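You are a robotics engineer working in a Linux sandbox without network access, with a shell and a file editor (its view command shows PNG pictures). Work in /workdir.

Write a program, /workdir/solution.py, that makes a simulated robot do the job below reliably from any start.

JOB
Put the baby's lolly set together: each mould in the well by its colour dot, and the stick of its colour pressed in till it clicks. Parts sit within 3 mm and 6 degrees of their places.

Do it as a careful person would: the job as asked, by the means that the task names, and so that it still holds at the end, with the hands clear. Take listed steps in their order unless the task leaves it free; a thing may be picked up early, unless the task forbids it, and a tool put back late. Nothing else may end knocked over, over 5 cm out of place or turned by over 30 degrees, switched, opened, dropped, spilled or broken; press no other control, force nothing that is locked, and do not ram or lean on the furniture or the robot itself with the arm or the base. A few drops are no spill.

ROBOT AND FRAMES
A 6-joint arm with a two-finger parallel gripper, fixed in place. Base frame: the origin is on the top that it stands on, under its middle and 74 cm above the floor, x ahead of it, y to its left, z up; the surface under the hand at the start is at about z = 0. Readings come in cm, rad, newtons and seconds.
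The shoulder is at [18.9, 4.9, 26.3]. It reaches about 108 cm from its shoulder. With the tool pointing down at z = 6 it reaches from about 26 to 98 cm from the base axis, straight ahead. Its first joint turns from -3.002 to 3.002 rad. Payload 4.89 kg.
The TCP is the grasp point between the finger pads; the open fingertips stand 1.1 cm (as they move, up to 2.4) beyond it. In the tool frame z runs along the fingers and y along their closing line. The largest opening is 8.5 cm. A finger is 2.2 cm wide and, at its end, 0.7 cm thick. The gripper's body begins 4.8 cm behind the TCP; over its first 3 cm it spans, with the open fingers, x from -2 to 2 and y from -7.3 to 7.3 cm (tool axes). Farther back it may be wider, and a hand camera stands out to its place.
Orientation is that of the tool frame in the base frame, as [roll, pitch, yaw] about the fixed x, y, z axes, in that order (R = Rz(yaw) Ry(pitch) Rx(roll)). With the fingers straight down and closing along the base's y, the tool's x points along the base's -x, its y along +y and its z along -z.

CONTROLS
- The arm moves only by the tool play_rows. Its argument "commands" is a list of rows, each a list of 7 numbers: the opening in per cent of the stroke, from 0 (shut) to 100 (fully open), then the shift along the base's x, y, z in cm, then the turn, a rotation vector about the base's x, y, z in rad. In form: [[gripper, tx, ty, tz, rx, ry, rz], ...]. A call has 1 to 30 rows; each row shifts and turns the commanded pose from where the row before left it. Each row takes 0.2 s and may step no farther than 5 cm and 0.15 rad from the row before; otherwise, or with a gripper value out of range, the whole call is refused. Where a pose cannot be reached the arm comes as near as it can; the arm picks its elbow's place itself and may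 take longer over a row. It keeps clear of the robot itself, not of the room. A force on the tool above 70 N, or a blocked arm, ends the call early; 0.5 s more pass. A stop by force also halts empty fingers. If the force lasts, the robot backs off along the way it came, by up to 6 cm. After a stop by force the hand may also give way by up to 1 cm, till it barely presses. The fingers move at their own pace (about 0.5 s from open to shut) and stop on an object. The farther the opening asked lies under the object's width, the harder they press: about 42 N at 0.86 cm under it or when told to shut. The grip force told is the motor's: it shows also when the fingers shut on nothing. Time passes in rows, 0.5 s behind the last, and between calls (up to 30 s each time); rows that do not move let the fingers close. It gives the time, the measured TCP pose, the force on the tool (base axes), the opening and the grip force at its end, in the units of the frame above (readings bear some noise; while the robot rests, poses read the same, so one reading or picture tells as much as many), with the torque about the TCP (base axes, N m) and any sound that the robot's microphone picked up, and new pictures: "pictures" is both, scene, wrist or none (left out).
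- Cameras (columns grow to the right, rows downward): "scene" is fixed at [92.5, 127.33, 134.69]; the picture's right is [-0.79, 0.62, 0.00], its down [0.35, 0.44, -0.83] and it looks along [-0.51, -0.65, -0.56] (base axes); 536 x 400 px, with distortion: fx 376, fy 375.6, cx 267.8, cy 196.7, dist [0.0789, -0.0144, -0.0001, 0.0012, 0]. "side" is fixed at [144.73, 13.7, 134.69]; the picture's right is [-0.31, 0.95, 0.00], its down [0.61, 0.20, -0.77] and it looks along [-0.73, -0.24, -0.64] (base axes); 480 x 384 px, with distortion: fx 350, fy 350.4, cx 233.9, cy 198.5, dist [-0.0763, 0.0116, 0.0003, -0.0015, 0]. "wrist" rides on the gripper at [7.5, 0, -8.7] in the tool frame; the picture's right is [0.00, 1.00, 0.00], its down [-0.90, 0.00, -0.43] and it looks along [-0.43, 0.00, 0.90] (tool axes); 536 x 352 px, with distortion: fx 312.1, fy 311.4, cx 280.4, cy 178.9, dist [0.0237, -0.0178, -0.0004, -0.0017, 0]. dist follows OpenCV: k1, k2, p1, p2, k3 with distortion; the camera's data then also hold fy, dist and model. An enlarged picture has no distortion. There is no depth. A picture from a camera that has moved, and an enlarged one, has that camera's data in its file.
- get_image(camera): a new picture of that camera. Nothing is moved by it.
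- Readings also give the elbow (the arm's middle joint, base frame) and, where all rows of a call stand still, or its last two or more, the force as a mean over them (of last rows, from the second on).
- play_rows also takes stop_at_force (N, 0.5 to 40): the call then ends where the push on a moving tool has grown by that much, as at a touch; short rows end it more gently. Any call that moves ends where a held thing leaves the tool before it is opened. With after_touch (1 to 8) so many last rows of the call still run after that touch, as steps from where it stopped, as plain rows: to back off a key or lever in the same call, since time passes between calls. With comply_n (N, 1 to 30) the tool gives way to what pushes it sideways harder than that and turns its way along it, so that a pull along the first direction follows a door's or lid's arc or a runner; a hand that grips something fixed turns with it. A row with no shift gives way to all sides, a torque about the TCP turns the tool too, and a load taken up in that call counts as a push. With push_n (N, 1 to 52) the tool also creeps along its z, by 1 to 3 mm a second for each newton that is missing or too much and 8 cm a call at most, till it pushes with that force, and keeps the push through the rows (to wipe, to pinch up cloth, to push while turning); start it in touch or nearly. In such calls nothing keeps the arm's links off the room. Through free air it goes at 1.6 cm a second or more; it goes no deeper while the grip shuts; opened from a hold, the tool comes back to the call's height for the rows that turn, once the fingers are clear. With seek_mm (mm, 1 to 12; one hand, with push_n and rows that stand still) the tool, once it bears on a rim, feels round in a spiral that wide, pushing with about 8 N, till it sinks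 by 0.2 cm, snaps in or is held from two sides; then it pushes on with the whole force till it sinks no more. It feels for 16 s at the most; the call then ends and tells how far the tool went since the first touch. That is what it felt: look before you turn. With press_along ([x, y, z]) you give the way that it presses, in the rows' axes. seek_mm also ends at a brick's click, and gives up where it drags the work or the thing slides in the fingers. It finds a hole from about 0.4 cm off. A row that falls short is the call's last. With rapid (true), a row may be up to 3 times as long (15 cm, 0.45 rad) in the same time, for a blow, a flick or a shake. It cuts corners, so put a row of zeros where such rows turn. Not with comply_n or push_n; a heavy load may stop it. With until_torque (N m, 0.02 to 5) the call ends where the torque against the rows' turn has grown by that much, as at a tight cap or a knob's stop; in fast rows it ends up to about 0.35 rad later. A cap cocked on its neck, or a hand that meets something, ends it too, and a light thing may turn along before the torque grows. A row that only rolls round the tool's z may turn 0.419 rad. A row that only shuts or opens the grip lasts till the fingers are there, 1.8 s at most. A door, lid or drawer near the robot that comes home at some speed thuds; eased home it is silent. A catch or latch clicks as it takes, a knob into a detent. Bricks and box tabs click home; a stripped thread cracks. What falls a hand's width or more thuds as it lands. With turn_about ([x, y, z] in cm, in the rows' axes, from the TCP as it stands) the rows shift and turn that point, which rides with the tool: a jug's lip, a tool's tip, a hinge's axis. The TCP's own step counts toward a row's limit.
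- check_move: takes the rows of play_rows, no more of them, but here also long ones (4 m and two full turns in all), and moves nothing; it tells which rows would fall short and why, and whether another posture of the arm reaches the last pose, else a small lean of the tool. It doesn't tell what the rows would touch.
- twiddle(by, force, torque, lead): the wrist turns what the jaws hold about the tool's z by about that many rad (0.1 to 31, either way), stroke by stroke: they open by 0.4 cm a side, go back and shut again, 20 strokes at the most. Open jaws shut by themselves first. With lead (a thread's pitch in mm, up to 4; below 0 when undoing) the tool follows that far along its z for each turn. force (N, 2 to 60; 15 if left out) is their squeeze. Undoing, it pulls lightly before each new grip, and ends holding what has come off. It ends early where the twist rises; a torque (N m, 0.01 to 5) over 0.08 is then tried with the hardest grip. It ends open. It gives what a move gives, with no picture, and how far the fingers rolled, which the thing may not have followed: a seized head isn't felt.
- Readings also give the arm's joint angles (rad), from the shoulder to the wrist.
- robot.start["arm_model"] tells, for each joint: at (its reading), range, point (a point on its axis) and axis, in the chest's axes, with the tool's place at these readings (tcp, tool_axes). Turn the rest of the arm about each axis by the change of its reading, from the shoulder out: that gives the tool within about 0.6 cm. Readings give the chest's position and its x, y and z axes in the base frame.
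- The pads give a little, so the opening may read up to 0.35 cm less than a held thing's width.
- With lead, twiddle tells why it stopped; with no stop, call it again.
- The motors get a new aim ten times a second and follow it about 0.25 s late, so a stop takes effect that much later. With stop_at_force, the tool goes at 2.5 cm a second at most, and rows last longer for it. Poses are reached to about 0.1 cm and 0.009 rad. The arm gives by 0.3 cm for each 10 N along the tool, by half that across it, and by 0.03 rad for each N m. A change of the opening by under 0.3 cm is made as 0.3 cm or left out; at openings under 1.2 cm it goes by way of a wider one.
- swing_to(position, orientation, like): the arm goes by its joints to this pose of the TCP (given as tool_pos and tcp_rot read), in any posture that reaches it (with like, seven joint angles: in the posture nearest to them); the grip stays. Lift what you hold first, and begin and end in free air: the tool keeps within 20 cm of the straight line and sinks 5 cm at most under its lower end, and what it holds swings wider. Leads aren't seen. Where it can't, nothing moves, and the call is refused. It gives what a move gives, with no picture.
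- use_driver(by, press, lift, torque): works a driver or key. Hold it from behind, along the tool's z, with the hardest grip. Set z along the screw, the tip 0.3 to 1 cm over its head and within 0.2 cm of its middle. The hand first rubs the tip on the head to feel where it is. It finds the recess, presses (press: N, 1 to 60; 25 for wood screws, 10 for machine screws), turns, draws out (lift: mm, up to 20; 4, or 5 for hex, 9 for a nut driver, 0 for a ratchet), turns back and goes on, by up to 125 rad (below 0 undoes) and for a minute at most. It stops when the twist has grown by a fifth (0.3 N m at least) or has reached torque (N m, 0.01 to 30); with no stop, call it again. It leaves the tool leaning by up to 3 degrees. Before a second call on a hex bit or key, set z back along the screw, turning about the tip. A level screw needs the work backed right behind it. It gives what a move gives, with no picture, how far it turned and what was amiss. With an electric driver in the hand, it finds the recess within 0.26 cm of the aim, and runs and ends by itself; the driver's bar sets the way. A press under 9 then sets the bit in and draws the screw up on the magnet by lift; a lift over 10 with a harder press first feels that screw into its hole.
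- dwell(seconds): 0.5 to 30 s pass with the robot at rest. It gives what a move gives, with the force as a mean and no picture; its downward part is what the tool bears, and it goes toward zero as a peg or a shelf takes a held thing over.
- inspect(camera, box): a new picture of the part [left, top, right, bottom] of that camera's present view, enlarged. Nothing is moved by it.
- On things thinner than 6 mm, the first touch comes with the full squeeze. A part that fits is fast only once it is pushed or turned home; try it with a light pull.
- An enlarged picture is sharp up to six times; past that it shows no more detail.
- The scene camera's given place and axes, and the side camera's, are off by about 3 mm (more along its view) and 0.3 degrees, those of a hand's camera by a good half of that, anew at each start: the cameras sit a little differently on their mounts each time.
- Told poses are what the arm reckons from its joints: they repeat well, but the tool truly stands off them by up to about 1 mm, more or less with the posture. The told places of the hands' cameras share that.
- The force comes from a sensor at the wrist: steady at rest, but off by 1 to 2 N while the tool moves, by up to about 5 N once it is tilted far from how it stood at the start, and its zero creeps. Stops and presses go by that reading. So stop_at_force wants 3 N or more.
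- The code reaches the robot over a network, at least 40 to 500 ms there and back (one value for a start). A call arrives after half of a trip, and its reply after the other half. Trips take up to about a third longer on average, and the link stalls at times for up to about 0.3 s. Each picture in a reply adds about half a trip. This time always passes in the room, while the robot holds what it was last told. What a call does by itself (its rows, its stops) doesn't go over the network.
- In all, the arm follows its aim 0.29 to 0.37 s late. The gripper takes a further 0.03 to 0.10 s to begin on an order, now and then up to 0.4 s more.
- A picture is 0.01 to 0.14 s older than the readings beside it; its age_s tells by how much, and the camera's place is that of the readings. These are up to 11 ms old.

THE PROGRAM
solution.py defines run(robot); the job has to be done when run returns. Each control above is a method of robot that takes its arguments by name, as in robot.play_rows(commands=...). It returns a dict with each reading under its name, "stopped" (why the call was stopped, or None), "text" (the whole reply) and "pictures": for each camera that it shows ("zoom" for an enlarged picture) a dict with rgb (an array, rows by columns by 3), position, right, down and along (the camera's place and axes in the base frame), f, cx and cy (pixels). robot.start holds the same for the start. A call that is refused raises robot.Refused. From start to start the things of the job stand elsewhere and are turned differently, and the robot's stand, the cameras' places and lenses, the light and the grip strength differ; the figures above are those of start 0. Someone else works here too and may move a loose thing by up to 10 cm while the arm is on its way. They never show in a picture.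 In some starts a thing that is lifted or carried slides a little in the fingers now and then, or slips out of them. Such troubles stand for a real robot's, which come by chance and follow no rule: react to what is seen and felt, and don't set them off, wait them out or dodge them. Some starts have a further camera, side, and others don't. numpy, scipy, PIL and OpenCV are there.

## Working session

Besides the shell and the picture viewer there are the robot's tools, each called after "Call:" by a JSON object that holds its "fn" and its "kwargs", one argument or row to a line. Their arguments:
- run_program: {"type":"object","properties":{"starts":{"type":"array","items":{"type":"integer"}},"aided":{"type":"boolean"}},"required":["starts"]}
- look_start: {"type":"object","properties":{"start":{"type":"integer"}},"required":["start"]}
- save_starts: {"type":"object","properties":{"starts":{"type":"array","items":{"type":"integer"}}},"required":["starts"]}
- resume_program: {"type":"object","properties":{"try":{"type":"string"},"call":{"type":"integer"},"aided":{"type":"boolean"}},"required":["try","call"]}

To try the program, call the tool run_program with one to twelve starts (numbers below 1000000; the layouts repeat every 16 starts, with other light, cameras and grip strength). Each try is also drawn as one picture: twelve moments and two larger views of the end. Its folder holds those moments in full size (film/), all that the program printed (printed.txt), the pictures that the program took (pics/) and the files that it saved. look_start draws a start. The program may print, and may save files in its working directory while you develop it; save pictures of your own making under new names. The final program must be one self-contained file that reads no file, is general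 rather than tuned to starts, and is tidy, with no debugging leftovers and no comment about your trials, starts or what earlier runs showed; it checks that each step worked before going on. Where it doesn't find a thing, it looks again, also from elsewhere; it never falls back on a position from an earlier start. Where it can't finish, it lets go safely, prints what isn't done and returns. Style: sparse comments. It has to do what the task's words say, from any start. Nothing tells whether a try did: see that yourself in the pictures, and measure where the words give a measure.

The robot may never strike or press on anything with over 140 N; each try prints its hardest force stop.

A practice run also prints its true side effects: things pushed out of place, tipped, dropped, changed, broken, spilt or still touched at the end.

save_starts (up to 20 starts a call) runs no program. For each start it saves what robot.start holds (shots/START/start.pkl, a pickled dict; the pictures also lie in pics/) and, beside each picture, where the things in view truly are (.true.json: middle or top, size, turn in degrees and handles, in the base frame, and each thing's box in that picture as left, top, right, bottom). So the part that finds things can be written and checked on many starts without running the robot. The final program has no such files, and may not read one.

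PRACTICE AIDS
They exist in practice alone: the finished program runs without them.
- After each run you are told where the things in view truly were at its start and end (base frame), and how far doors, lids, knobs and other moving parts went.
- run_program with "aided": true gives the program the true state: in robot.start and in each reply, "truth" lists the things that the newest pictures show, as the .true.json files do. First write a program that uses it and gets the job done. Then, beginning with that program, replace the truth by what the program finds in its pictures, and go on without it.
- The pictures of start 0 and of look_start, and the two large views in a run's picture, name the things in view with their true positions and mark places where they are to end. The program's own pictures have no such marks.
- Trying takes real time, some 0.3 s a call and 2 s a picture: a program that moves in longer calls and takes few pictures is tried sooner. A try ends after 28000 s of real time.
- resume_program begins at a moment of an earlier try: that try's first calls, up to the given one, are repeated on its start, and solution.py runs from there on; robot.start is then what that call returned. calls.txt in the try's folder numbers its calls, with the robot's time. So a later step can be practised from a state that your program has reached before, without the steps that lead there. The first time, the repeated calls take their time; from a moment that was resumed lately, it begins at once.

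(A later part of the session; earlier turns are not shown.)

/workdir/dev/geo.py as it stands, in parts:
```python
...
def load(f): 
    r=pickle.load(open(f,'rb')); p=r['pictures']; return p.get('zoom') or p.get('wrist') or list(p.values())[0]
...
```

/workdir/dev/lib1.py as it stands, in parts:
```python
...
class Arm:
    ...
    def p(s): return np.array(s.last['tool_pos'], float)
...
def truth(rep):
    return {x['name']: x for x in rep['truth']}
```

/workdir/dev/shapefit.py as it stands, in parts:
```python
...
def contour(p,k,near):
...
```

View /tmp/a.png

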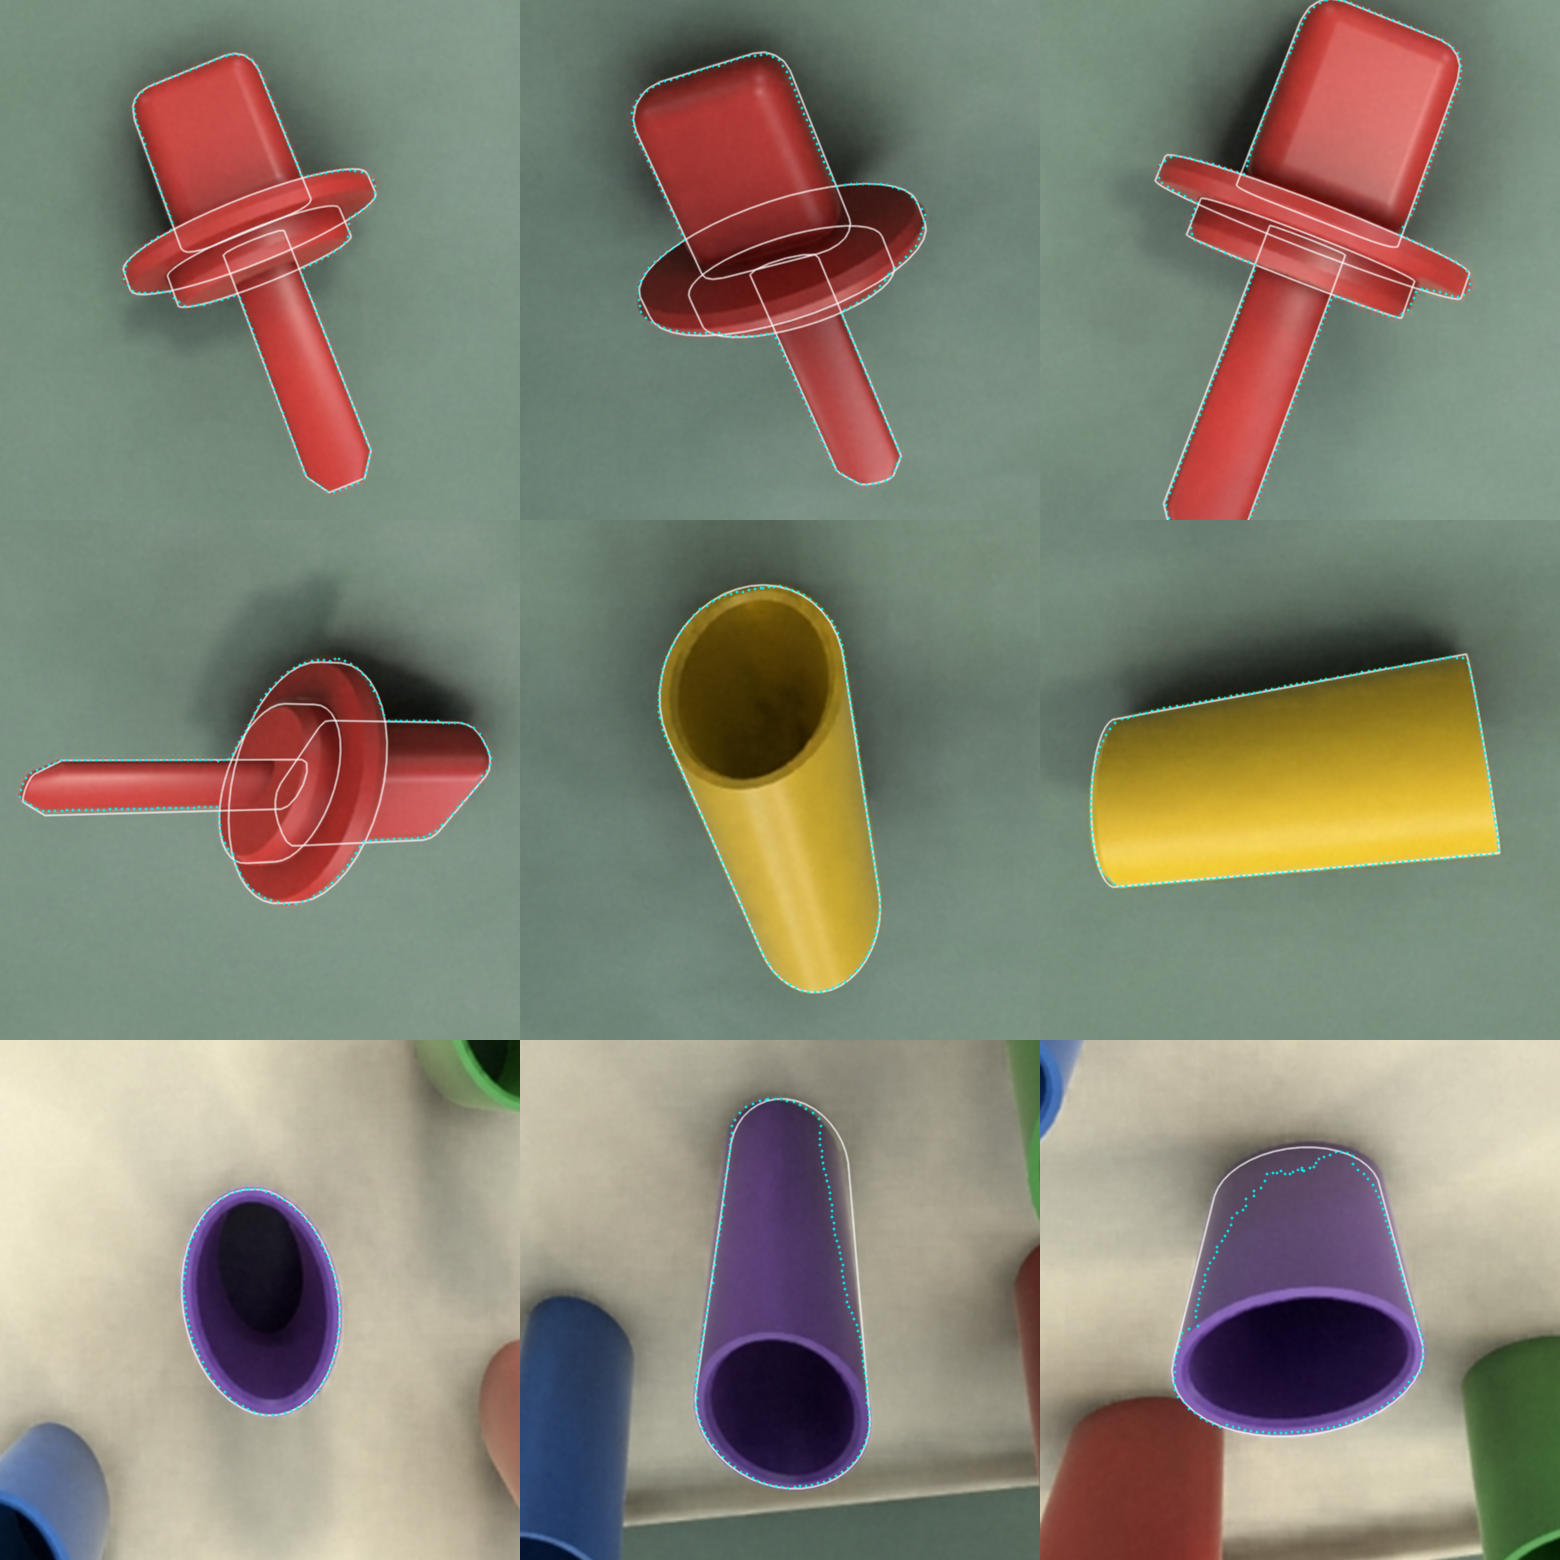

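```bash
mkdir -p /workdir/src; cd /workdir; cat > src/a_vision.py <<'EOF'
"""Put the lolly set together: each mould into the well at its dot, then its stick till it clicks.

Lengths are in cm. A part's pose is a 4 x 4 matrix; its origin lies in the plane where stick and
mould meet, with z towards the handle and y along the oval's long axis.
"""
import itertools
from collections import namedtuple

import cv2
import numpy as np
from scipy.ndimage import gaussian_filter1d, map_coordinates
from scipy.optimize import least_squares
from scipy.spatial.transform import Rotation

UP = np.array([0.0, 0.0, 1.0])
CAMERA = np.array([7.5, 0.0, -8.7])
CAMERA_TILT = 0.444
STROKE = 8.5

STAND_TOP = 3.6
PITCH = 5.73
DOT_OFFSET = 3.87
DOT_RADIUS = 0.85
SEAT = 7.0
MOULD_HEIGHT = 6.2
BLADE = 4.6
HANDLE_TOP = 3.6
CAP = 0.4
TRAY_FLOOR = 0.4
RACK_TOP = 5.6

# hue, its tolerance, saturation that is surely the colour, saturation that may be
COLOURS = {'red': (0, 17, 0.36, 0.22), 'yellow': (48, 14, 0.46, 0.42), 'green': (114, 30, 0.29, 0.22),
           'blue': (217, 18, 0.38, 0.2), 'purple': (278, 38, 0.24, 0.1)}


class Trouble(Exception):
    pass


def wrap(angle):
    return (angle + np.pi) % (2 * np.pi) - np.pi


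def turn(axis, angle):
    return Rotation.from_euler(axis, angle).as_matrix()


def pose(place, axes=None):
    out = np.eye(4)
    out[:3, 3] = place
    if axes is not None:
        out[:3, :3] = axes
    return out


def carry(frame, points):
    return np.asarray(points, float) @ frame[:3, :3].T + frame[:3, 3]


def heading(vector):
    return float(np.arctan2(vector[1], vector[0]))


def tilt(frame):
    return float(np.arccos(np.clip(frame[2, 2], -1, 1)))


def oval(a, b, z, n=36):
    t = np.arange(n) * 2 * np.pi / n
    return np.c_[a * np.cos(t), b * np.sin(t), np.full(n, z)]


def block(xs, ys, zs):
    return np.array(list(itertools.product(xs, ys, zs)), float)


def handle_shape(a=0.6, b=1.29, r=0.42):
    ball = block(*[(0, 0.45, 1)] * 3)
    ball = ball[ball.max(1) == 1]
    ball *= r / np.linalg.norm(ball, axis=1)[:, None]
    corner = np.vstack([ball + [a - r, b - r, HANDLE_TOP - r], ball[ball[:, 2] == 0] + [a - r, b - r, CAP]])
    return np.vstack([corner * sign for sign in block((-1, 1), (-1, 1), (1,))])


def mould_shape(depth):
    share = depth / MOULD_HEIGHT
    return [np.vstack([oval(1.37, 2.02, 0), oval(1.37 - 0.21 * share, 2.02 - 0.29 * share, -depth)])]


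# A shape is a list of convex pieces.
MOULD = mould_shape(MOULD_HEIGHT)
MOULD_TOP = mould_shape(SEAT - STAND_TOP)
STICK_TOP = [np.vstack([oval(1.73, 2.44, 0), oval(1.73, 2.44, CAP)]), handle_shape()]
STICK = STICK_TOP + [np.vstack([oval(1.03, 1.71, 0), oval(1.03, 1.71, -0.57)]),
                     np.vstack([oval(0.22, 0.6, 0, 12), oval(0.22, 0.6, -4.2, 12), oval(0.1, 0.33, -BLADE, 12)])]
DOT = [oval(DOT_RADIUS, DOT_RADIUS, 0)]


def fingertip(width):
    """How far the fingertips stand beyond the TCP."""
    return float(np.sqrt(5.715 ** 2 - (width / 2 - 0.6) ** 2) - 3.315)


def finger_shape(width):
    y, z = width / 2, fingertip(width)
    pad = np.vstack([block((-1.1, 1.1), (y, y + 0.75), (z,)), block((-1.1, 1.1), (y, y + 1.5), (z - 3.8,))])
    link = np.vstack([block((-1.4, 1.4), (y + 0.3, y + 1.9), (z - 3.0,)),
                      block((-1.95, 1.95), (y, y + 3.8), (z - 4.6, z - 6.5))])
    return [piece * [1, side, 1] for piece in (pad, link) for side in (-1, 1)]


def colour_masks(rgb):
    image = cv2.GaussianBlur(rgb.astype(np.float32), (0, 0), 0.8) / 255
    hue, sat, val = cv2.split(cv2.cvtColor(image, cv2.COLOR_RGB2HSV))
    masks = {}
    for name, (middle, spread, sure, maybe) in COLOURS.items():
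        fits = (np.abs((hue - middle + 180) % 360 - 180) < spread) & (sat * val > 0.035)
        strength = sat
        if name == 'green':
            strength = 1 - image[..., 2] / (image[..., 1] + 1e-3)
        if name == 'yellow':
            strength = sat + np.clip(val - 0.8, 0, 0.16)
        _, regions = cv2.connectedComponents((fits & (strength > maybe)).astype(np.uint8))
        seeds = np.bincount(regions[fits & (strength > sure) & (sat * val > 0.08)], minlength=regions.max() + 1)
        seeds[0] = 0
        masks[name] = (seeds >= 6)[regions].astype(np.uint8)
    return masks


def grow(mask, pixels):
    return cv2.dilate(mask, cv2.getStructuringElement(cv2.MORPH_ELLIPSE, (2 * pixels + 1,) * 2))


Blob = namedtuple('Blob', 'contour middle area edge')


class View:
    """A wrist picture as a pinhole view; mount is the correction of the camera's told place."""

    def __init__(self, picture, tool, width, mount):
        self.f = float(picture['f'])
        self.centre = np.array([picture['cx'], picture['cy']], float)
        self.rgb = np.ascontiguousarray(picture['rgb'])
        if picture.get('dist') is not None:
            ideal = np.array([[self.f, 0, self.centre[0]], [0, self.f, self.centre[1]], [0, 0, 1]])
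            real = ideal.copy()
            real[1, 1] = picture.get('fy', self.f)
            maps = cv2.initUndistortRectifyMap(real, np.array(picture['dist'], float), None, ideal,
                                               self.rgb.shape[1::-1], cv2.CV_32FC1)
            self.rgb = cv2.remap(self.rgb, *maps, cv2.INTER_CUBIC, borderMode=cv2.BORDER_REPLICATE)
        self.told = pose(picture['position'], np.array([picture[k] for k in ('right', 'down', 'along')]).T)
        self.tool = tool
        self.remount(mount)
        self.fingers = grow(self.draw(finger_shape(width), tool), round(self.f / 150))
        self.masks = colour_masks(self.rgb)
        self.found = {}

    def remount(self, mount):
        frame = self.told @ pose(mount[:3], Rotation.from_rotvec(mount[3:]).as_matrix())
        self.axes, self.place = frame[:3, :3], frame[:3, 3]

    def project(self, points):
        local = (np.asarray(points, float) - self.place) @ self.axes
        return self.centre + self.f * local[..., :2] / np.maximum(local[..., 2:], 0.5)

    def ray(self, pixels):
        flat = (np.asarray(pixels, float) - self.centre) / self.f
        return np.concatenate([flat, np.ones_like(flat[..., :1])], -1) @ self.axes.T

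    def on_level(self, pixels, z):
        ray = self.ray(pixels)
        return self.place + ray * (z - self.place[2]) / np.minimum(ray[..., 2:], -0.05)

    def lookup(self, image, pixels, outside):
        u, v = np.round(pixels).astype(int).T
        inside = (u >= 2) & (v >= 2) & (u < image.shape[1] - 2) & (v < image.shape[0] - 2)
        return np.where(inside, image[v * inside, u * inside], outside)

    def shows(self, point):
        return not self.lookup(self.fingers, self.project([point]), 1)[0]

    def draw(self, shape, frame):
        mask = np.zeros(self.rgb.shape[:2], np.uint8)
        for piece in shape:
            corners = np.clip(self.project(carry(frame, piece)), -4000, 4000)
            cv2.fillConvexPoly(mask, cv2.convexHull(np.int32(corners * 8)), 1, shift=3)
        return mask

    def cover(self, colour):
        """Where the fingers or parts of other colours may hide a part."""
        return self.fingers | np.any([m for name, m in self.masks.items() if name != colour], 0)

    def blobs(self, colour):
        if colour not in self.found:
            contours, _ = cv2.findContours(self.masks[colour], cv2.RETR_EXTERNAL, cv2.CHAIN_APPROX_NONE)
            cover = self.cover(colour)
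            self.found[colour] = [Blob(c, c[:, 0].mean(0), cv2.contourArea(c), self.true_edge(c, cover))
                                  for c in contours if cv2.contourArea(c) > 20]
        return self.found[colour]

    def true_edge(self, contour, cover):
        """Points of a contour, moved onto the step in colour; those without one are left out."""
        line = gaussian_filter1d(contour[:, 0].astype(float), 1.5, axis=0, mode='wrap')
        along = np.roll(line, -2, 0) - np.roll(line, 2, 0)
        normal = along[:, ::-1] * [-1, 1] / (np.linalg.norm(along, axis=1)[:, None] + 1e-9)
        every = 1 + len(line) // 200
        line, normal = line[::every], normal[::every]
        across = line[:, None] + normal[:, None] * np.arange(-3, 3.6, 0.5)[:, None]
        profile = np.stack([map_coordinates(self.rgb[..., k], [across[..., 1], across[..., 0]], float, 1, 'nearest')
                            for k in range(3)], -1)
        outer = profile[:, -2:].mean(1)
        step = profile[:, :2].mean(1) - outer
        size = np.linalg.norm(step, axis=1) + 1e-6
        share = np.clip(np.einsum('ijk,ik->ij', profile - outer[:, None], step) / size[:, None] ** 2, 0, 1)
        points = line + normal * (share.sum(1) * 0.5 - 3.25)[:, None]
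        return points[(size > 22) & (self.lookup(cover, line + 3 * normal, 1) == 0)]


def outline_error(view, shape, frame, points):
    """Signed distances in pixels from points to a shape's outline, and their slopes with its pose."""
    best = np.full(len(points), np.inf)
    normals, touch = np.zeros((len(points), 2)), np.zeros((len(points), 3))
    for piece in shape:
        solid = carry(frame, piece)
        flat = view.project(solid)
        hull = cv2.convexHull(flat.astype(np.float32), returnPoints=False)[:, 0]
        after = np.roll(hull, -1)
        side = flat[after] - flat[hull]
        length = np.linalg.norm(side, axis=1) + 1e-9
        normal = side[:, ::-1] * [1, -1] / length[:, None]
        gaps = points @ normal.T - (normal * flat[hull]).sum(1)
        k = gaps.argmax(1)
        gap = gaps[np.arange(len(points)), k]
        share = np.clip(((points - flat[hull[k]]) * side[k]).sum(1) / length[k] ** 2, 0, 1)[:, None]
        nearer = gap < best
        best[nearer] = gap[nearer]
        normals[nearer] = normal[k][nearer]
        touch[nearer] = (solid[hull[k]] * (1 - share) + solid[after[k]] * share)[nearer]
    local = (touch - view.place) @ view.axes
    depth = np.maximum(local[:, 2:], 0.5)
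    slope = np.c_[normals, -(normals * local[:, :2] / depth).sum(1)] @ view.axes.T * view.f / depth
    return best, np.c_[slope, np.cross(touch - frame[:3, 3], slope)]


Fit = namedtuple('Fit', 'pose score')


class Sighting:
    """What a view shows of one colour about a place, without the known things of that colour."""

    def __init__(self, view, colour, shape, frame, known=()):
        self.view = view
        self.cover = view.cover(colour)
        others = np.zeros_like(self.cover)
        for other in known:
            others |= grow(view.draw(*other), round(view.f / 110))
        self.cover |= others
        expected = view.draw(shape, frame)
        self.mask = np.zeros_like(expected)
        edges = [np.zeros((0, 2))]
        for blob in view.blobs(colour):
            filled = cv2.drawContours(np.zeros_like(expected), [blob.contour], -1, 1, -1)
            if (filled & expected).sum() > 0.12 * min(blob.area, expected.sum()):
                self.mask |= filled
                edges.append(blob.edge)
        edge = np.vstack(edges)
        self.edge = edge[view.lookup(others, edge, 1) == 0]
        self.scale = view.f / np.linalg.norm(frame[:3, 3] - view.place)

    def agreement(self, shape, frame):
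        drawn = self.view.draw(shape, frame)
        free = 1 - self.cover
        if len(self.edge) < 8 or (drawn & free).sum() < 20:
            return 0.0
        overlap = (drawn & self.mask & free).sum() / ((drawn | self.mask) & free).sum()
        error = outline_error(self.view, shape, frame, self.edge)[0]
        return float(overlap + np.mean(np.abs(error) < max(1.2, 0.1 * self.scale))) / 2


def fit(sightings, shape, start, slack, axes=np.eye(3), rounds=14):
    """The pose whose outlines match best; slack is its give in shift and turn about the axes."""
    used = [s for s in sightings if len(s.edge) >= 8]
    basis = np.kron(np.eye(2), axes)
    stiffness = np.diag(1 / np.asarray(slack, float) ** 2)
    frame, moved = start.copy(), np.zeros(6)
    for reach in np.geomspace(1.0, 0.04, rounds) if used else ():
        normal, pull = stiffness.copy(), -stiffness @ moved
        for s in used:
            error, slope = outline_error(s.view, shape, frame, s.edge)
            slope = slope @ basis
            noise = max(0.5, reach * s.scale)
            weight = 30 / len(error) / max(0.5, 0.04 * s.scale) ** 2 / (1 + (error / (2 * noise)) ** 2) ** 2
            normal += slope.T @ (slope * weight[:, None])
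            pull += slope.T @ (weight * error)
        step = np.linalg.solve(normal + np.diag([1, 1, 1, 20, 20, 20]), pull)
        step /= max(1, np.linalg.norm(step[:3]) / 1.5, np.linalg.norm(step[3:]) / 0.3)
        moved += step
        step = basis @ step
        frame = pose(frame[:3, 3] + step[:3], Rotation.from_rotvec(step[3:]).as_matrix() @ frame[:3, :3])
    scores = [s.agreement(shape, frame) for s in sightings]
    return Fit(frame, float(np.mean(scores)) if scores else 0.0)


def dots_in(view):
    """Round spots of a dot's size at the level of the stand's top."""
    spots = []
    for colour in COLOURS:
        for blob in view.blobs(colour):
            if len(blob.edge) < 12:
                continue
            rim = view.on_level(blob.edge, STAND_TOP)[:, :2]
            mean = rim.mean(0)
            x, y, c = np.linalg.lstsq(np.c_[2 * (rim - mean), np.ones(len(rim))], ((rim - mean) ** 2).sum(1), None)[0]
            radii = np.linalg.norm(rim - mean - [x, y], axis=1)
            if abs(radii.mean() - DOT_RADIUS) < 0.13 and radii.std() < 0.05 and np.hypot(x, y) < 0.35:
                spots.append((colour, np.r_[mean + [x, y], STAND_TOP]))
    return spots
EOF
cat > dev/off.py <<'EOF'
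import sys,pickle,glob,time; sys.path.insert(0,'/workdir/src')
exec(open('/workdir/src/a_vision.py').read())
np.set_printoptions(precision=2,suppress=True,linewidth=200)
def toolpose(a): return pose(a['tool_pos'],Rotation.from_euler('xyz',a['tcp_rot']).as_matrix())
def loadv(f,mount=np.zeros(6)):
    r=pickle.load(open(f,'rb')); p=r['pictures']; p=p.get('zoom') or p['wrist']
    v=View(p,toolpose(r['arm']),r['arm']['grip_width'],mount); v.truth={t['name']:t for t in r.get('truth',[])}; return v
PAL={'red':(255,0,0),'yellow':(255,255,0),'green':(0,255,0),'blue':(0,120,255),'purple':(255,0,255)}
def show(v,shapes=(),k=1.5,cols=None):
    im=cv2.resize(v.rgb,None,fx=k,fy=k)
    cs,_=cv2.findContours(v.fingers,cv2.RETR_EXTERNAL,cv2.CHAIN_APPROX_SIMPLE); cv2.drawContours(im,[np.int32(c*k) for c in cs],-1,(255,128,0),1)
    for shape,T in shapes:
        for q in shape: cv2.polylines(im,[cv2.convexHull(np.int32(((v.project(carry(T,q))+.5)*k-.5)*8))],True,(255,255,255),1,cv2.LINE_AA,3)
    for c in cols or COLOURS:
        for b in v.blobs(c):
            for q in b.edge: cv2.circle(im,tuple(int(x) for x in (q+.5)*k),1,(0,255,255),-1)
    return im
def sheet(ims,cols,out='/tmp/a.png'):
    H=max(i.shape[0] for i in ims);W=max(i.shape[1] for i in ims)
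    m=np.zeros((H*((len(ims)+cols-1)//cols),W*cols,3),np.uint8)
    for j,i in enumerate(ims): m[j//cols*H:j//cols*H+i.shape[0],j%cols*W:j%cols*W+i.shape[1]]=i
    cv2.imwrite(out,m[...,::-1])
EOF
cat > dev/t1.py <<'EOF'
exec(open('/workdir/dev/off.py').read())
D='/workdir/runs/006_start0/'
# calibration from all native views that show dots
vs=[loadv(f) for f in sorted(glob.glob(D+'*_m[046].pkl')+glob.glob(D+'*_s7.pkl')+glob.glob(D+'*_s00.pkl'))]
order=['purple','blue','green','yellow','red']
obs=[(v,order.index(c)-2,v.project(p)) for v in vs for c,p in dots_in(v) if abs(p[1]+20.5)<.6]
def res(x):
    out=[]
    for v,k,uv in obs:
        v.remount(x[:6]); out.append(v.on_level(uv,3.6)[:2]-x[6:8]-k*x[9]*np.array([np.cos(x[8]),np.sin(x[8])]))
    return np.r_[np.concatenate(out)/.04,x[:3]/.2,x[3:6]/.003]
r=least_squares(res,np.r_[np.zeros(6),46.7,-20.5,0,5.72]); print(len(obs),r.x[:3],r.x[3:6]*1000,r.x[6:].round(3).tolist(),r.fun.std()*.04)
mount=r.x[:6]; ims=[]
for c in ['red','yellow','green','blue','purple']:
    for kind,shape,tags,dz in (('mould',MOULD,['m0','m0z','m1','m3','m3z','m4','m4z'],3.1),('stick',STICK,['s0','s0z','s1','s3','s3z','s4','s4z'],.5)):
        for t in tags:
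            v=loadv(D+f'{c}_{t}.pkl',mount); tr=v.truth[f'{c} lolly {kind}']
            T=pose(np.array(tr['centre'])+[0,0,dz],turn('z',np.radians(tr['yaw'])))
            sh=STICK_TOP if t in('s0','s0z','s1') else shape
            known=[(MOULD_TOP,pose([46.7+5.73*(order.index(c)-2),-24.35,7],None))] if t[:2]=='s4' else []
            T0=T@pose([.1,.3,.3],turn('x',.05)) if t[1] in '01' else T@pose([0,.3,.3],turn('x',.1))
            t0=time.time()
            if t[1] in '01': f=fit([Sighting(v,c,sh,T0)],sh,T0,[2,2,1,.01,.01,1])
            else: f=fit([Sighting(v,c,sh,T0,known)],sh,T0,[1,.2,1,.02,.4,.03],v.tool[:3,:3])
            d=np.linalg.inv(T)@f.pose
            print(c,t,d[:3,3],np.degrees(Rotation.from_matrix(d[:3,:3]).as_rotvec()).round(1),round(f.score,2),round(time.time()-t0,2))
            if (c,t) in (('red','m1'),('green','m3z'),('purple','m0'),('yellow','m4z'),('green','s3z'),('blue','s4z'),('red','s4'),('purple','s0'),('yellow','s1')): ims.append(show(v,[(sh,f.pose)],1.1))
sheet(ims,3)
EOF
python3 dev/t1.py
```

```text
57 [ 0.04 -0.02 -0.25] [ 0.35  2.39 -2.6 ] [46.699, -20.347, 0.0, 5.801] 0.012066709045786828
red m0 [-0.04 -0.05 -0.01] [2.8 0.  0.2] 0.92 0.01
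red m0z [-0.05 -0.14  0.16] [ 2.6 -0.2  0.3] 0.92 0.01
red m1 [-0.07 -0.09  0.03] [2.7 0.2 0.1] 0.93 0.01
red m3 [-0.06 -0.03 -0.05] [0.1 0.1 0.1] 0.96 0.01
red m3z [-0.06 -0.18  0.07] [1.1 0.1 0.3] 0.96 0.01
red m4 [-0.06  0.06 -0.07] [-0.8  0.2  0.1] 0.97 0.01
red m4z [-0.07 -0.07  0.05] [-0.   0.2  0.4] 0.97 0.01
red s0 [-0.03  0.11  0.24] [ 2.7 -0.  -0.6] 0.94 0.01
red s0z [-0.02  0.11  0.23] [ 2.6 -0.  -0.6] 0.94 0.01
red s1 [-0.03 -0.04 -0.17] [ 2.6  0.1 -0.8] 0.97 0.01
red s3 [ 0.03  0.13 -0.34] [13.9  0.4  0.2] 0.96 0.01
red s3z [0.05 0.23 1.03] [-17.6   0.    0.1] 0.98 0.01
red s4 [0.08 0.74 0.06] [35.7 -1.  -0.6] 0.79 0.01
red s4z [0.05 0.77 0.1 ] [35.9  0.2 -0.5] 0.86 0.01
yellow m0 [-0.05 -0.05 -0.12] [ 2.1 -0.2  0.5] 0.94 0.01
yellow m0z [-0.06 -0.2   0.24] [2.2 0.  0.3] 0.97 0.01
yellow m1 [-0.07 -0.1  -0.04] [ 2.3 -0.2  1. ] 0.94 0.01
yellow m3 [-0.04 -0.12 -0.07] [ 0.9 -0.3  0.1] 0.94 0.01
yellow m3z [-0.04 -0.18  0.16] [ 0.6 -0.1  0. ] 0.97 0.01
yellow m4 [ 0.08  0.33 -0.32] [-3.   1.  -0.9] 0.95 0.01
yellow m4z [-0.01  0.72 -0.47] [-6.4  0.3 -0.3] 0.94 0.01
yellow s0 [-0.04  0.07 -0.02] [ 2.5 -0.1 -0.6] 0.99 0.01
yellow s0z [-0.03  0.05  0.  ] [ 2.7  0.  -0.5] 0.99 0.01
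yellow s1 [-0.02  0.01 -0.04] [ 2.4 -0.1 -0.4] 0.99 0.01
yellow s3 [-0.   -0.02  0.01] [0.2 0.2 0. ] 0.98 0.01
yellow s3z [0.01 0.2  0.06] [4.2 0.2 0.2] 0.98 0.01
yellow s4 [-0.    1.6   0.43] [50.8 -1.5 -1.1] 0.69 0.01
yellow s4z [ 0.09  0.07 -0.11] [ 6.7 -1.2 -1.2] 0.85 0.01
green m0 [-0.06 -0.05  0.  ] [ 2.5 -0.1  0.3] 0.93 0.01
green m0z [-0.07 -0.13  0.18] [ 2.6 -0.   0.2] 0.94 0.01
green m1 [-0.07 -0.09  0.06] [ 2.5 -0.   0.1] 0.95 0.01
green m3 [-0.06 -0.08  0.06] [0.2 0.2 0.3] 0.96 0.01
green m3z [-0.06 -0.16  0.16] [0.6 0.3 0.1] 0.97 0.01
green m4 [ 0.05  0.21 -0.18] [-1.7  1.2 -0.8] 0.97 0.01
green m4z [-0.03  0.37 -0.19] [-3.5  0.4 -0.3] 0.99 0.01
green s0 [-0.01  0.17  0.31] [ 2.5  0.1 -0.5] 0.97 0.01
green s0z [0.   0.15 0.29] [ 2.6  0.  -0.5] 0.93 0.01
green s1 [ 0.   -0.01 -0.15] [ 2.5  0.1 -1.2] 0.97 0.01
green s3 [ 0.02  0.19 -0.41] [13.4  0.2 -0. ] 0.93 0.01
green s3z [-0.06  0.3   1.08] [-17.6   0.3  -0.3] 0.98 0.01
green s4 [0.04 0.73 0.02] [35.9  0.3 -0. ] 0.88 0.01
green s4z [0.04 0.19 0.54] [-10.2   0.9   0.7] 0.99 0.01
blue m0 [-0.03  0.09 -0.19] [ 3.  -0.1 -0.2] 0.93 0.01
blue m0z [-0.03 -0.    0.01] [ 3.4 -0.2  0.3] 0.94 0.01
blue m1 [-0.02  0.02 -0.02] [ 2.8 -0.   0.2] 0.93 0.01
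blue m3 [-0.1  -0.05  0.03] [ 0.1 -0.5 -0. ] 0.96 0.01
blue m3z [-0.1  -0.14  0.1 ] [ 0.8 -0.4  0.3] 0.95 0.01
blue m4 [-0.09  0.05 -0.01] [-1.1  0.   0.5] 0.96 0.01
blue m4z [-0.1  -0.03  0.03] [-0.3  0.2  0.7] 0.96 0.01
blue s0 [-0.02  0.14  0.02] [ 2.5  0.  -0.6] 0.96 0.01
blue s0z [-0.    0.1   0.02] [ 2.5  0.1 -0.3] 0.98 0.01
blue s1 [0.01 0.09 0.03] [2.2 0.1 0. ] 0.94 0.01
blue s3 [-0.    0.02  0.02] [-0.   0.2  0.2] 0.96 0.01
blue s3z [0.01 0.3  0.23] [-0.   0.3  0.5] 0.89 0.01
blue s4 [-0.27  3.46  1.06] [36.3 -2.5 -1.3] 0.45 0.01
blue s4z [ 0.07 -0.02 -0.07] [ 1.7 -0.2  0.3] 0.89 0.01
purple m0 [-0.06  0.02 -0.09] [ 2.5 -0.   0.2] 0.92 0.01
purple m0z [-0.08 -0.12  0.18] [ 2.4 -0.1  0.2] 0.94 0.01
purple m1 [-0.05 -0.07  0.02] [ 2.5 -0.   0.4] 0.94 0.01
purple m3 [-0.03 -0.04 -0.04] [-0.3 -0.1  0.2] 0.98 0.01
purple m3z [-0.01 -0.03  0.04] [-0.7  0.3  0.1] 0.97 0.01
purple m4 [ 0.08  0.04 -0.05] [-0.8  0.7 -1.2] 0.98 0.01
purple m4z [ 0.03 -0.03  0.05] [-0.5  0.4  0.1] 0.99 0.01
purple s0 [-0.    0.18  0.15] [ 2.7  0.  -0.4] 0.94 0.01
purple s0z [-0.    0.16  0.14] [ 2.7 -0.  -0.3] 0.95 0.01
purple s1 [-0.01  0.11 -0.07] [ 2.6 -0.1 -1.2] 0.96 0.01
purple s3 [ 0.05  0.28 -0.03] [ 8.2  0.1 -0.3] 0.95 0.01
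purple s3z [-0.03  0.27 -0.03] [ 8.2 -0.3 -0.1] 0.92 0.01
purple s4 [0.04 1.95 0.88] [43.   0.4  0.3] 0.72 0.01
purple s4z [ 0.02  0.13 -0.11] [ 7.8  0.7 -0.5] 0.99 0.01
```

View /tmp/a.png

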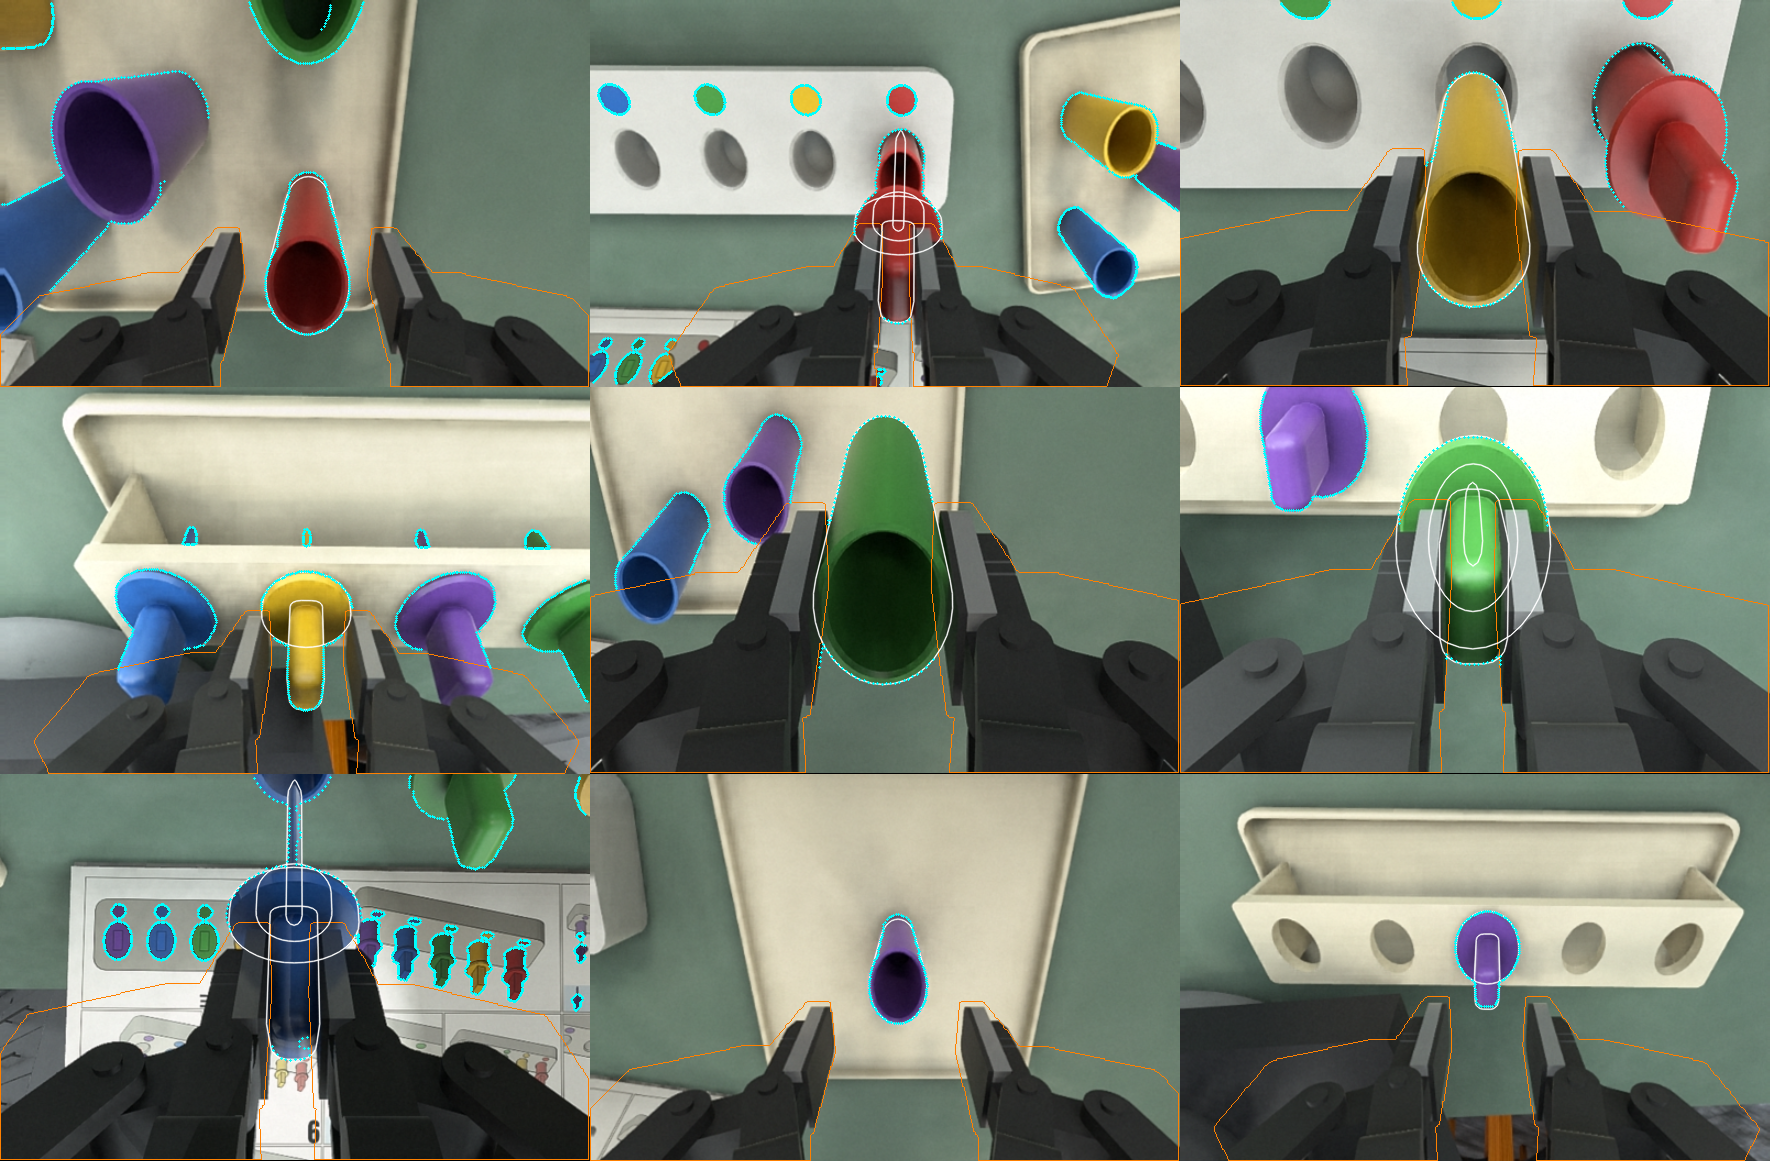

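```bash
cd /workdir; grep "TRUTH" runs/006_start0/printed.txt | cut -c1-90 | awk '{printf "%s\n",$0}' | grep -E "yellow|green|purple"
```

```text
   TRUTH yellow lolly mould ([70.8, -22.1, 3.5], -170.0, 0, [0.4, 6.6]) [46.7, -23.5, 1.8]
   TRUTH yellow lolly mould ([70.8, -22.1, 15.7], -170.0, 0, [12.6, 18.8]) [46.7, -23.5, 1
   TRUTH yellow lolly mould ([52.4, -24.4, 8.3], 180.0, 0, [5.2, 11.4]) [46.7, -23.5, 1.8]
   TRUTH yellow lolly mould ([52.4, -24.4, 3.9], 180.0, 0, [0.8, 7.0]) [46.7, -23.5, 1.8]
   TRUTH yellow lolly mould ([52.4, -24.4, 3.9], 180.0, 0, [0.8, 7.0]) [46.7, -23.5, 1.8]
   TRUTH yellow lolly stick ([17.6, -21.7, 5.1], -96.0, 0, [1.0, 9.2]) [46.7, -23.5, 1.8]
   TRUTH yellow lolly stick ([17.6, -21.6, 11.0], -96.0, 0, [6.9, 15.1]) [46.7, -23.5, 1.8
   TRUTH yellow lolly stick ([52.5, -24.3, 12.3], 0.0, 0, [8.2, 16.4]) [46.7, -23.5, 1.8]
   TRUTH yellow lolly stick ([52.5, -24.4, 8.5], 0.0, 0, [4.4, 12.6]) [46.7, -23.5, 1.8]
   TRUTH yellow lolly stick ([52.6, -24.3, 6.5], 0.0, 0, [2.3, 10.6]) [46.7, -23.5, 1.8]
   TRUTH yellow lolly stick ([52.6, -24.3, 6.5], 0.0, 0, [2.4, 10.6]) [46.7, -23.5, 1.8]
   TRUTH green lolly mould ([81.6, -20.1, 3.5], -170.0, 0, [0.4, 6.6]) [46.7, -23.5, 1.8]
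   TRUTH green lolly mould ([81.6, -20.0, 15.8], -170.0, 0, [12.7, 18.9]) [46.7, -23.5, 1.
   TRUTH green lolly mould ([46.7, -24.4, 8.3], -180.0, 0, [5.2, 11.5]) [46.7, -23.5, 1.8]
   TRUTH green lolly mould ([46.7, -24.4, 3.9], -180.0, 0, [0.8, 7.0]) [46.7, -23.5, 1.8]
   TRUTH green lolly mould ([46.7, -24.4, 3.9], -180.0, 0, [0.8, 7.0]) [46.7, -23.5, 1.8]
   TRUTH green lolly stick ([16.4, -32.3, 5.1], -96.0, 0, [1.0, 9.2]) [46.7, -23.5, 1.8]
   TRUTH green lolly stick ([16.3, -32.4, 11.1], -96.0, 0, [7.0, 15.2]) [46.7, -23.5, 1.8]
   TRUTH green lolly stick ([46.8, -24.4, 12.4], 0.0, 0, [8.2, 16.5]) [46.7, -23.5, 1.8]
   TRUTH green lolly stick ([46.8, -24.5, 8.5], 0.0, 0, [4.4, 12.6]) [46.7, -23.5, 1.8]
   TRUTH green lolly stick ([46.8, -24.4, 6.5], 0.0, 1, [2.3, 10.6]) [46.7, -23.5, 1.8]
   TRUTH green lolly stick ([46.7, -24.4, 6.5], 0.0, 0, [2.4, 10.6]) [46.7, -23.5, 1.8]
   TRUTH purple lolly mould ([77.0, -25.5, 3.5], -170.0, 0, [0.4, 6.6]) [46.7, -23.5, 1.8]
   TRUTH purple lolly mould ([77.0, -25.5, 15.7], -170.0, 0, [12.6, 18.8]) [46.7, -23.5, 1
   TRUTH purple lolly mould ([35.3, -24.4, 8.3], -180.0, 0, [5.2, 11.4]) [46.7, -23.5, 1.8
   TRUTH purple lolly mould ([35.2, -24.4, 3.9], 180.0, 0, [0.8, 7.0]) [46.7, -23.5, 1.8]
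   TRUTH purple lolly mould ([35.2, -24.4, 3.9], -180.0, 0, [0.8, 7.0]) [46.7, -23.5, 1.8]
   TRUTH purple lolly stick ([16.9, -26.9, 5.1], -96.0, 0, [1.0, 9.2]) [46.7, -23.5, 1.8]
   TRUTH purple lolly stick ([16.9, -27.0, 11.1], -96.0, 0, [7.0, 15.2]) [46.7, -23.5, 1.8
   TRUTH purple lolly stick ([35.2, -24.4, 12.4], 0.0, 0, [8.3, 16.5]) [46.7, -23.5, 1.8]
   TRUTH purple lolly stick ([35.2, -24.5, 8.5], 0.0, 0, [4.4, 12.6]) [46.7, -23.5, 1.8]
   TRUTH purple lolly stick ([35.2, -24.4, 6.5], 0.0, 1, [2.3, 10.6]) [46.7, -23.5, 1.8]
   TRUTH purple lolly stick ([35.2, -24.4, 6.5], 0.0, 0, [2.4, 10.6]) [46.7, -23.5, 1.8]
```

```bash
cd /workdir; df -h . | tail -1; python3 - <<'EOF'
s=open('src/a_vision.py').read()
s=s.replace("""DOT = [oval(DOT_RADIUS, DOT_RADIUS, 0)]
""","""MOUTH = [oval(1.17, 1.82, 0)]
DOT = [oval(DOT_RADIUS, DOT_RADIUS, 0)]
""")
s=s.replace("""    link = np.vstack([block((-1.4, 1.4), (y + 0.3, y + 1.9), (z - 3.0,)),
                      block((-1.95, 1.95), (y, y + 3.8), (z - 4.6, z - 6.5))])
""","""    link = np.vstack([block((-1.4, 1.4), (y + 0.5, y + 1.9), (z - 3.2,)),
                      block((-1.95, 1.95), (y + 0.25, y + 3.6), (z - 4.8, z - 6.5))])
""")
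s=s.replace("""        self.scale = view.f / np.linalg.norm(frame[:3, 3] - view.place)

""","""        self.scale = view.f / np.linalg.norm(frame[:3, 3] - view.place)
        self.mouth = np.zeros((0, 2))

    def add_mouth(self, frame):
        \"\"\"Trace the near half of a mould's mouth, where its dark inside meets the rim.\"\"\"
        eye = carry(np.linalg.inv(frame), self.view.place)
        if eye[2] < 0.3 * np.linalg.norm(eye) or self.scale < 12:
            return
        rim = MOUTH[0][MOUTH[0] @ eye > 0]
        outward = rim / np.linalg.norm(rim, axis=1)[:, None]
        pixels = self.view.project(carry(frame, rim[:, None] + outward[:, None] * np.arange(-0.6, 0.6, 0.02)[:, None]))
        at = [pixels[..., 1], pixels[..., 0]]
        light = map_coordinates(self.view.rgb.max(2), at, float, 1, 'nearest')
        solid = cv2.erode(self.mask & ~self.view.fingers, np.ones((5, 5), np.uint8))
        rise = gaussian_filter1d(light, 2, axis=1, order=1) * map_coordinates(solid, at, float, 0)
        self.mouth = pixels[np.arange(len(rim)), rise.argmax(1)][rise.max(1) > 1.5]

""")
s=s.replace("""    used = [s for s in sightings if len(s.edge) >= 8]
""","""    used = [(s, outline, points) for s in sightings
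            for outline, points in ((shape, s.edge), (MOUTH, s.mouth)) if len(points) >= 6]
""")
s=s.replace("""        for s in used:
            error, slope = outline_error(s.view, shape, frame, s.edge)
""","""        for s, outline, points in used:
            error, slope = outline_error(s.view, outline, frame, points)
""")
s=s.replace("""weight = 30 / len(error) / max""","""weight = min(1, 30 / len(error)) / max""")
s=s.replace("""def fit(sightings, shape, start, slack, axes=np.eye(3), rounds=14):
    \"\"\"The pose whose outlines match best; slack is its give in shift and turn about the axes.\"\"\"
""","""def fit(sightings, shape, start, slack, axes=np.eye(3), rounds=14, guess=None):
    \"\"\"The pose whose outlines match best; slack is its give from start, in shift and turn about the axes.\"\"\"
""")
s=s.replace("""    frame, moved = start.copy(), np.zeros(6)
""","""    frame = start if guess is None else guess
""")
s=s.replace("""        normal, pull = stiffness.copy(), -stiffness @ moved
""","""        normal, pull = stiffness.copy(), -stiffness @ basis.T @ difference(start, frame)
""")
s=s.replace("""        moved += step
""","")
s=s.replace("""def heading(vector):""","""def difference(start, end):
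    \"\"\"Shift and rotation vector that lead from one pose to another.\"\"\"
    return np.r_[end[:3, 3] - start[:3, 3], Rotation.from_matrix(end[:3, :3] @ start[:3, :3].T).as_rotvec()]


def heading(vector):""")
s=s.replace("""def dots_in(view):""","""def measure(views, colour, shape, start, slack, known=(), axes=np.eye(3)):
    \"\"\"Fit a part twice, the second time to what lies about the first result.\"\"\"
    result = fit([Sighting(v, colour, shape, start, known) for v in views], shape, start, slack, axes)
    sightings = [Sighting(v, colour, shape, result.pose, known) for v in views]
    if shape is MOULD or shape is MOULD_TOP:
        for s in sightings:
            s.add_mouth(result.pose)
    return fit(sightings, shape, start, slack, axes, guess=result.pose)


def dots_in(view):""")
open('src/a_vision.py','w').write(s)
s=open('dev/t1.py').read()
s=s.replace("f=fit([Sighting(v,c,sh,T0)],sh,T0,[2,2,1,.01,.01,1])","T0=T@pose([.1,.3,.3],turn('z',.2)); f=measure([v],c,sh,T0,[2,2,1,.005,.005,1])")
s=s.replace("f=fit([Sighting(v,c,sh,T0,known)],sh,T0,[1,.2,1,.02,.4,.03],v.tool[:3,:3])","f=measure([v],c,sh,T0,[1,.2,1,.02,.4,.03],known,v.tool[:3,:3])")
s=s.replace("('stick',STICK,['s0','s0z','s1','s3','s3z','s4','s4z'],.5)","")
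open('dev/t1.py','w').write(s)
EOF
python3 dev/t1.py
```

```text
/dev/vda        252G  1.7G   80G   2% /
57 [ 0.04 -0.02 -0.25] [ 0.35  2.39 -2.6 ] [46.699, -20.347, 0.0, 5.801] 0.012066709045786828
red m0 [-0.04 -0.07  0.05] [ 0.1 -0.1  0.1] 0.9 0.02
red m0z [-0.05 -0.07  0.11] [ 0.  -0.1  0.3] 0.92 0.02
red m1 [-0.07 -0.07  0.07] [ 0.2 -0.1 -0. ] 0.95 0.02
red m3 [-0.08 -0.15  0.02] [ 1.1 -0.2 -0.5] 0.96 0.02
red m3z [-0.08 -0.18  0.07] [ 1.1 -0.2 -0.3] 0.96 0.02
red m4 [-0.08 -0.07  0.01] [ 0.3  0.  -0.3] 0.97 0.02
red m4z [-0.08 -0.13  0.09] [ 0.5  0.  -0. ] 0.97 0.02
yellow m0 [-0.05  0.04 -0.2 ] [ 0.  -0.1  0.4] 0.98 0.02
yellow m0z [-0.07 -0.04  0.08] [ 0.  -0.   0.3] 0.99 0.02
yellow m1 [-0.07 -0.02 -0.08] [ 0.1 -0.1  1. ] 0.98 0.02
yellow m3 [-0.05  0.03 -0.18] [-0.4 -0.5 -0.1] 0.94 0.02
yellow m3z [-0.06 -0.14  0.13] [ 0.3 -0.4 -0.5] 0.97 0.02
yellow m4 [ 0.01 -0.06 -0.06] [ 0.3  0.  -2.5] 0.94 0.02
yellow m4z [-0.06  0.12 -0.1 ] [-1.  -0.5 -1.7] 0.95 0.02
green m0 [-0.05 -0.02  0.02] [ 0.  -0.   0.4] 0.94 0.02
green m0z [-0.07 -0.03  0.11] [ 0.1 -0.   0. ] 0.98 0.02
green m1 [-0.07 -0.04  0.07] [ 0.2 -0.  -0.1] 0.98 0.02
green m3 [-0.06 -0.05  0.04] [-0.1  0.2  0.2] 0.96 0.02
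green m3z [-0.08 -0.08  0.11] [-0.   0.  -0.3] 0.97 0.02
green m4 [ 0.01 -0.02 -0.03] [ 0.2  0.6 -2. ] 0.96 0.02
green m4z [-0.05 -0.1   0.11] [ 0.4  0.1 -0.5] 0.98 0.02
blue m0 [-0.03  0.03 -0.06] [ 0.1 -0.  -0.2] 0.91 0.02
blue m0z [-0.03 -0.03  0.11] [0. 0. 0.] 0.88 0.02
blue m1 [-0.02 -0.02  0.07] [ 0.2 -0.1 -0.1] 0.95 0.02
blue m3 [-0.11 -0.11  0.07] [ 0.7 -0.6 -0.4] 0.96 0.02
blue m3z [-0.13 -0.13  0.09] [ 0.8 -0.7 -0.4] 0.95 0.02
blue m4 [-0.13 -0.18  0.13] [ 0.8 -0.4 -0.5] 0.96 0.02
blue m4z [-0.14 -0.17  0.11] [ 0.8 -0.4 -0.7] 0.96 0.02
purple m0 [-0.06  0.02 -0.03] [-0.  -0.1  0.6] 0.93 0.02
purple m0z [-0.08 -0.02  0.1 ] [ 0.1 -0.1  0.1] 0.98 0.02
purple m1 [-0.05 -0.04  0.05] [ 0.1 -0.1  0.2] 0.97 0.02
purple m3 [-0.03 -0.05 -0.04] [-0.2 -0.1  0.1] 0.98 0.02
purple m3z [-0.02 -0.13  0.1 ] [ 0.2  0.1 -0.2] 0.97 0.02
purple m4 [ 0.05 -0.06  0.01] [ 0.1  0.2 -2.2] 0.98 0.02
purple m4z [ 0.01 -0.14  0.12] [ 0.5  0.2 -0.4] 0.99 0.02
```

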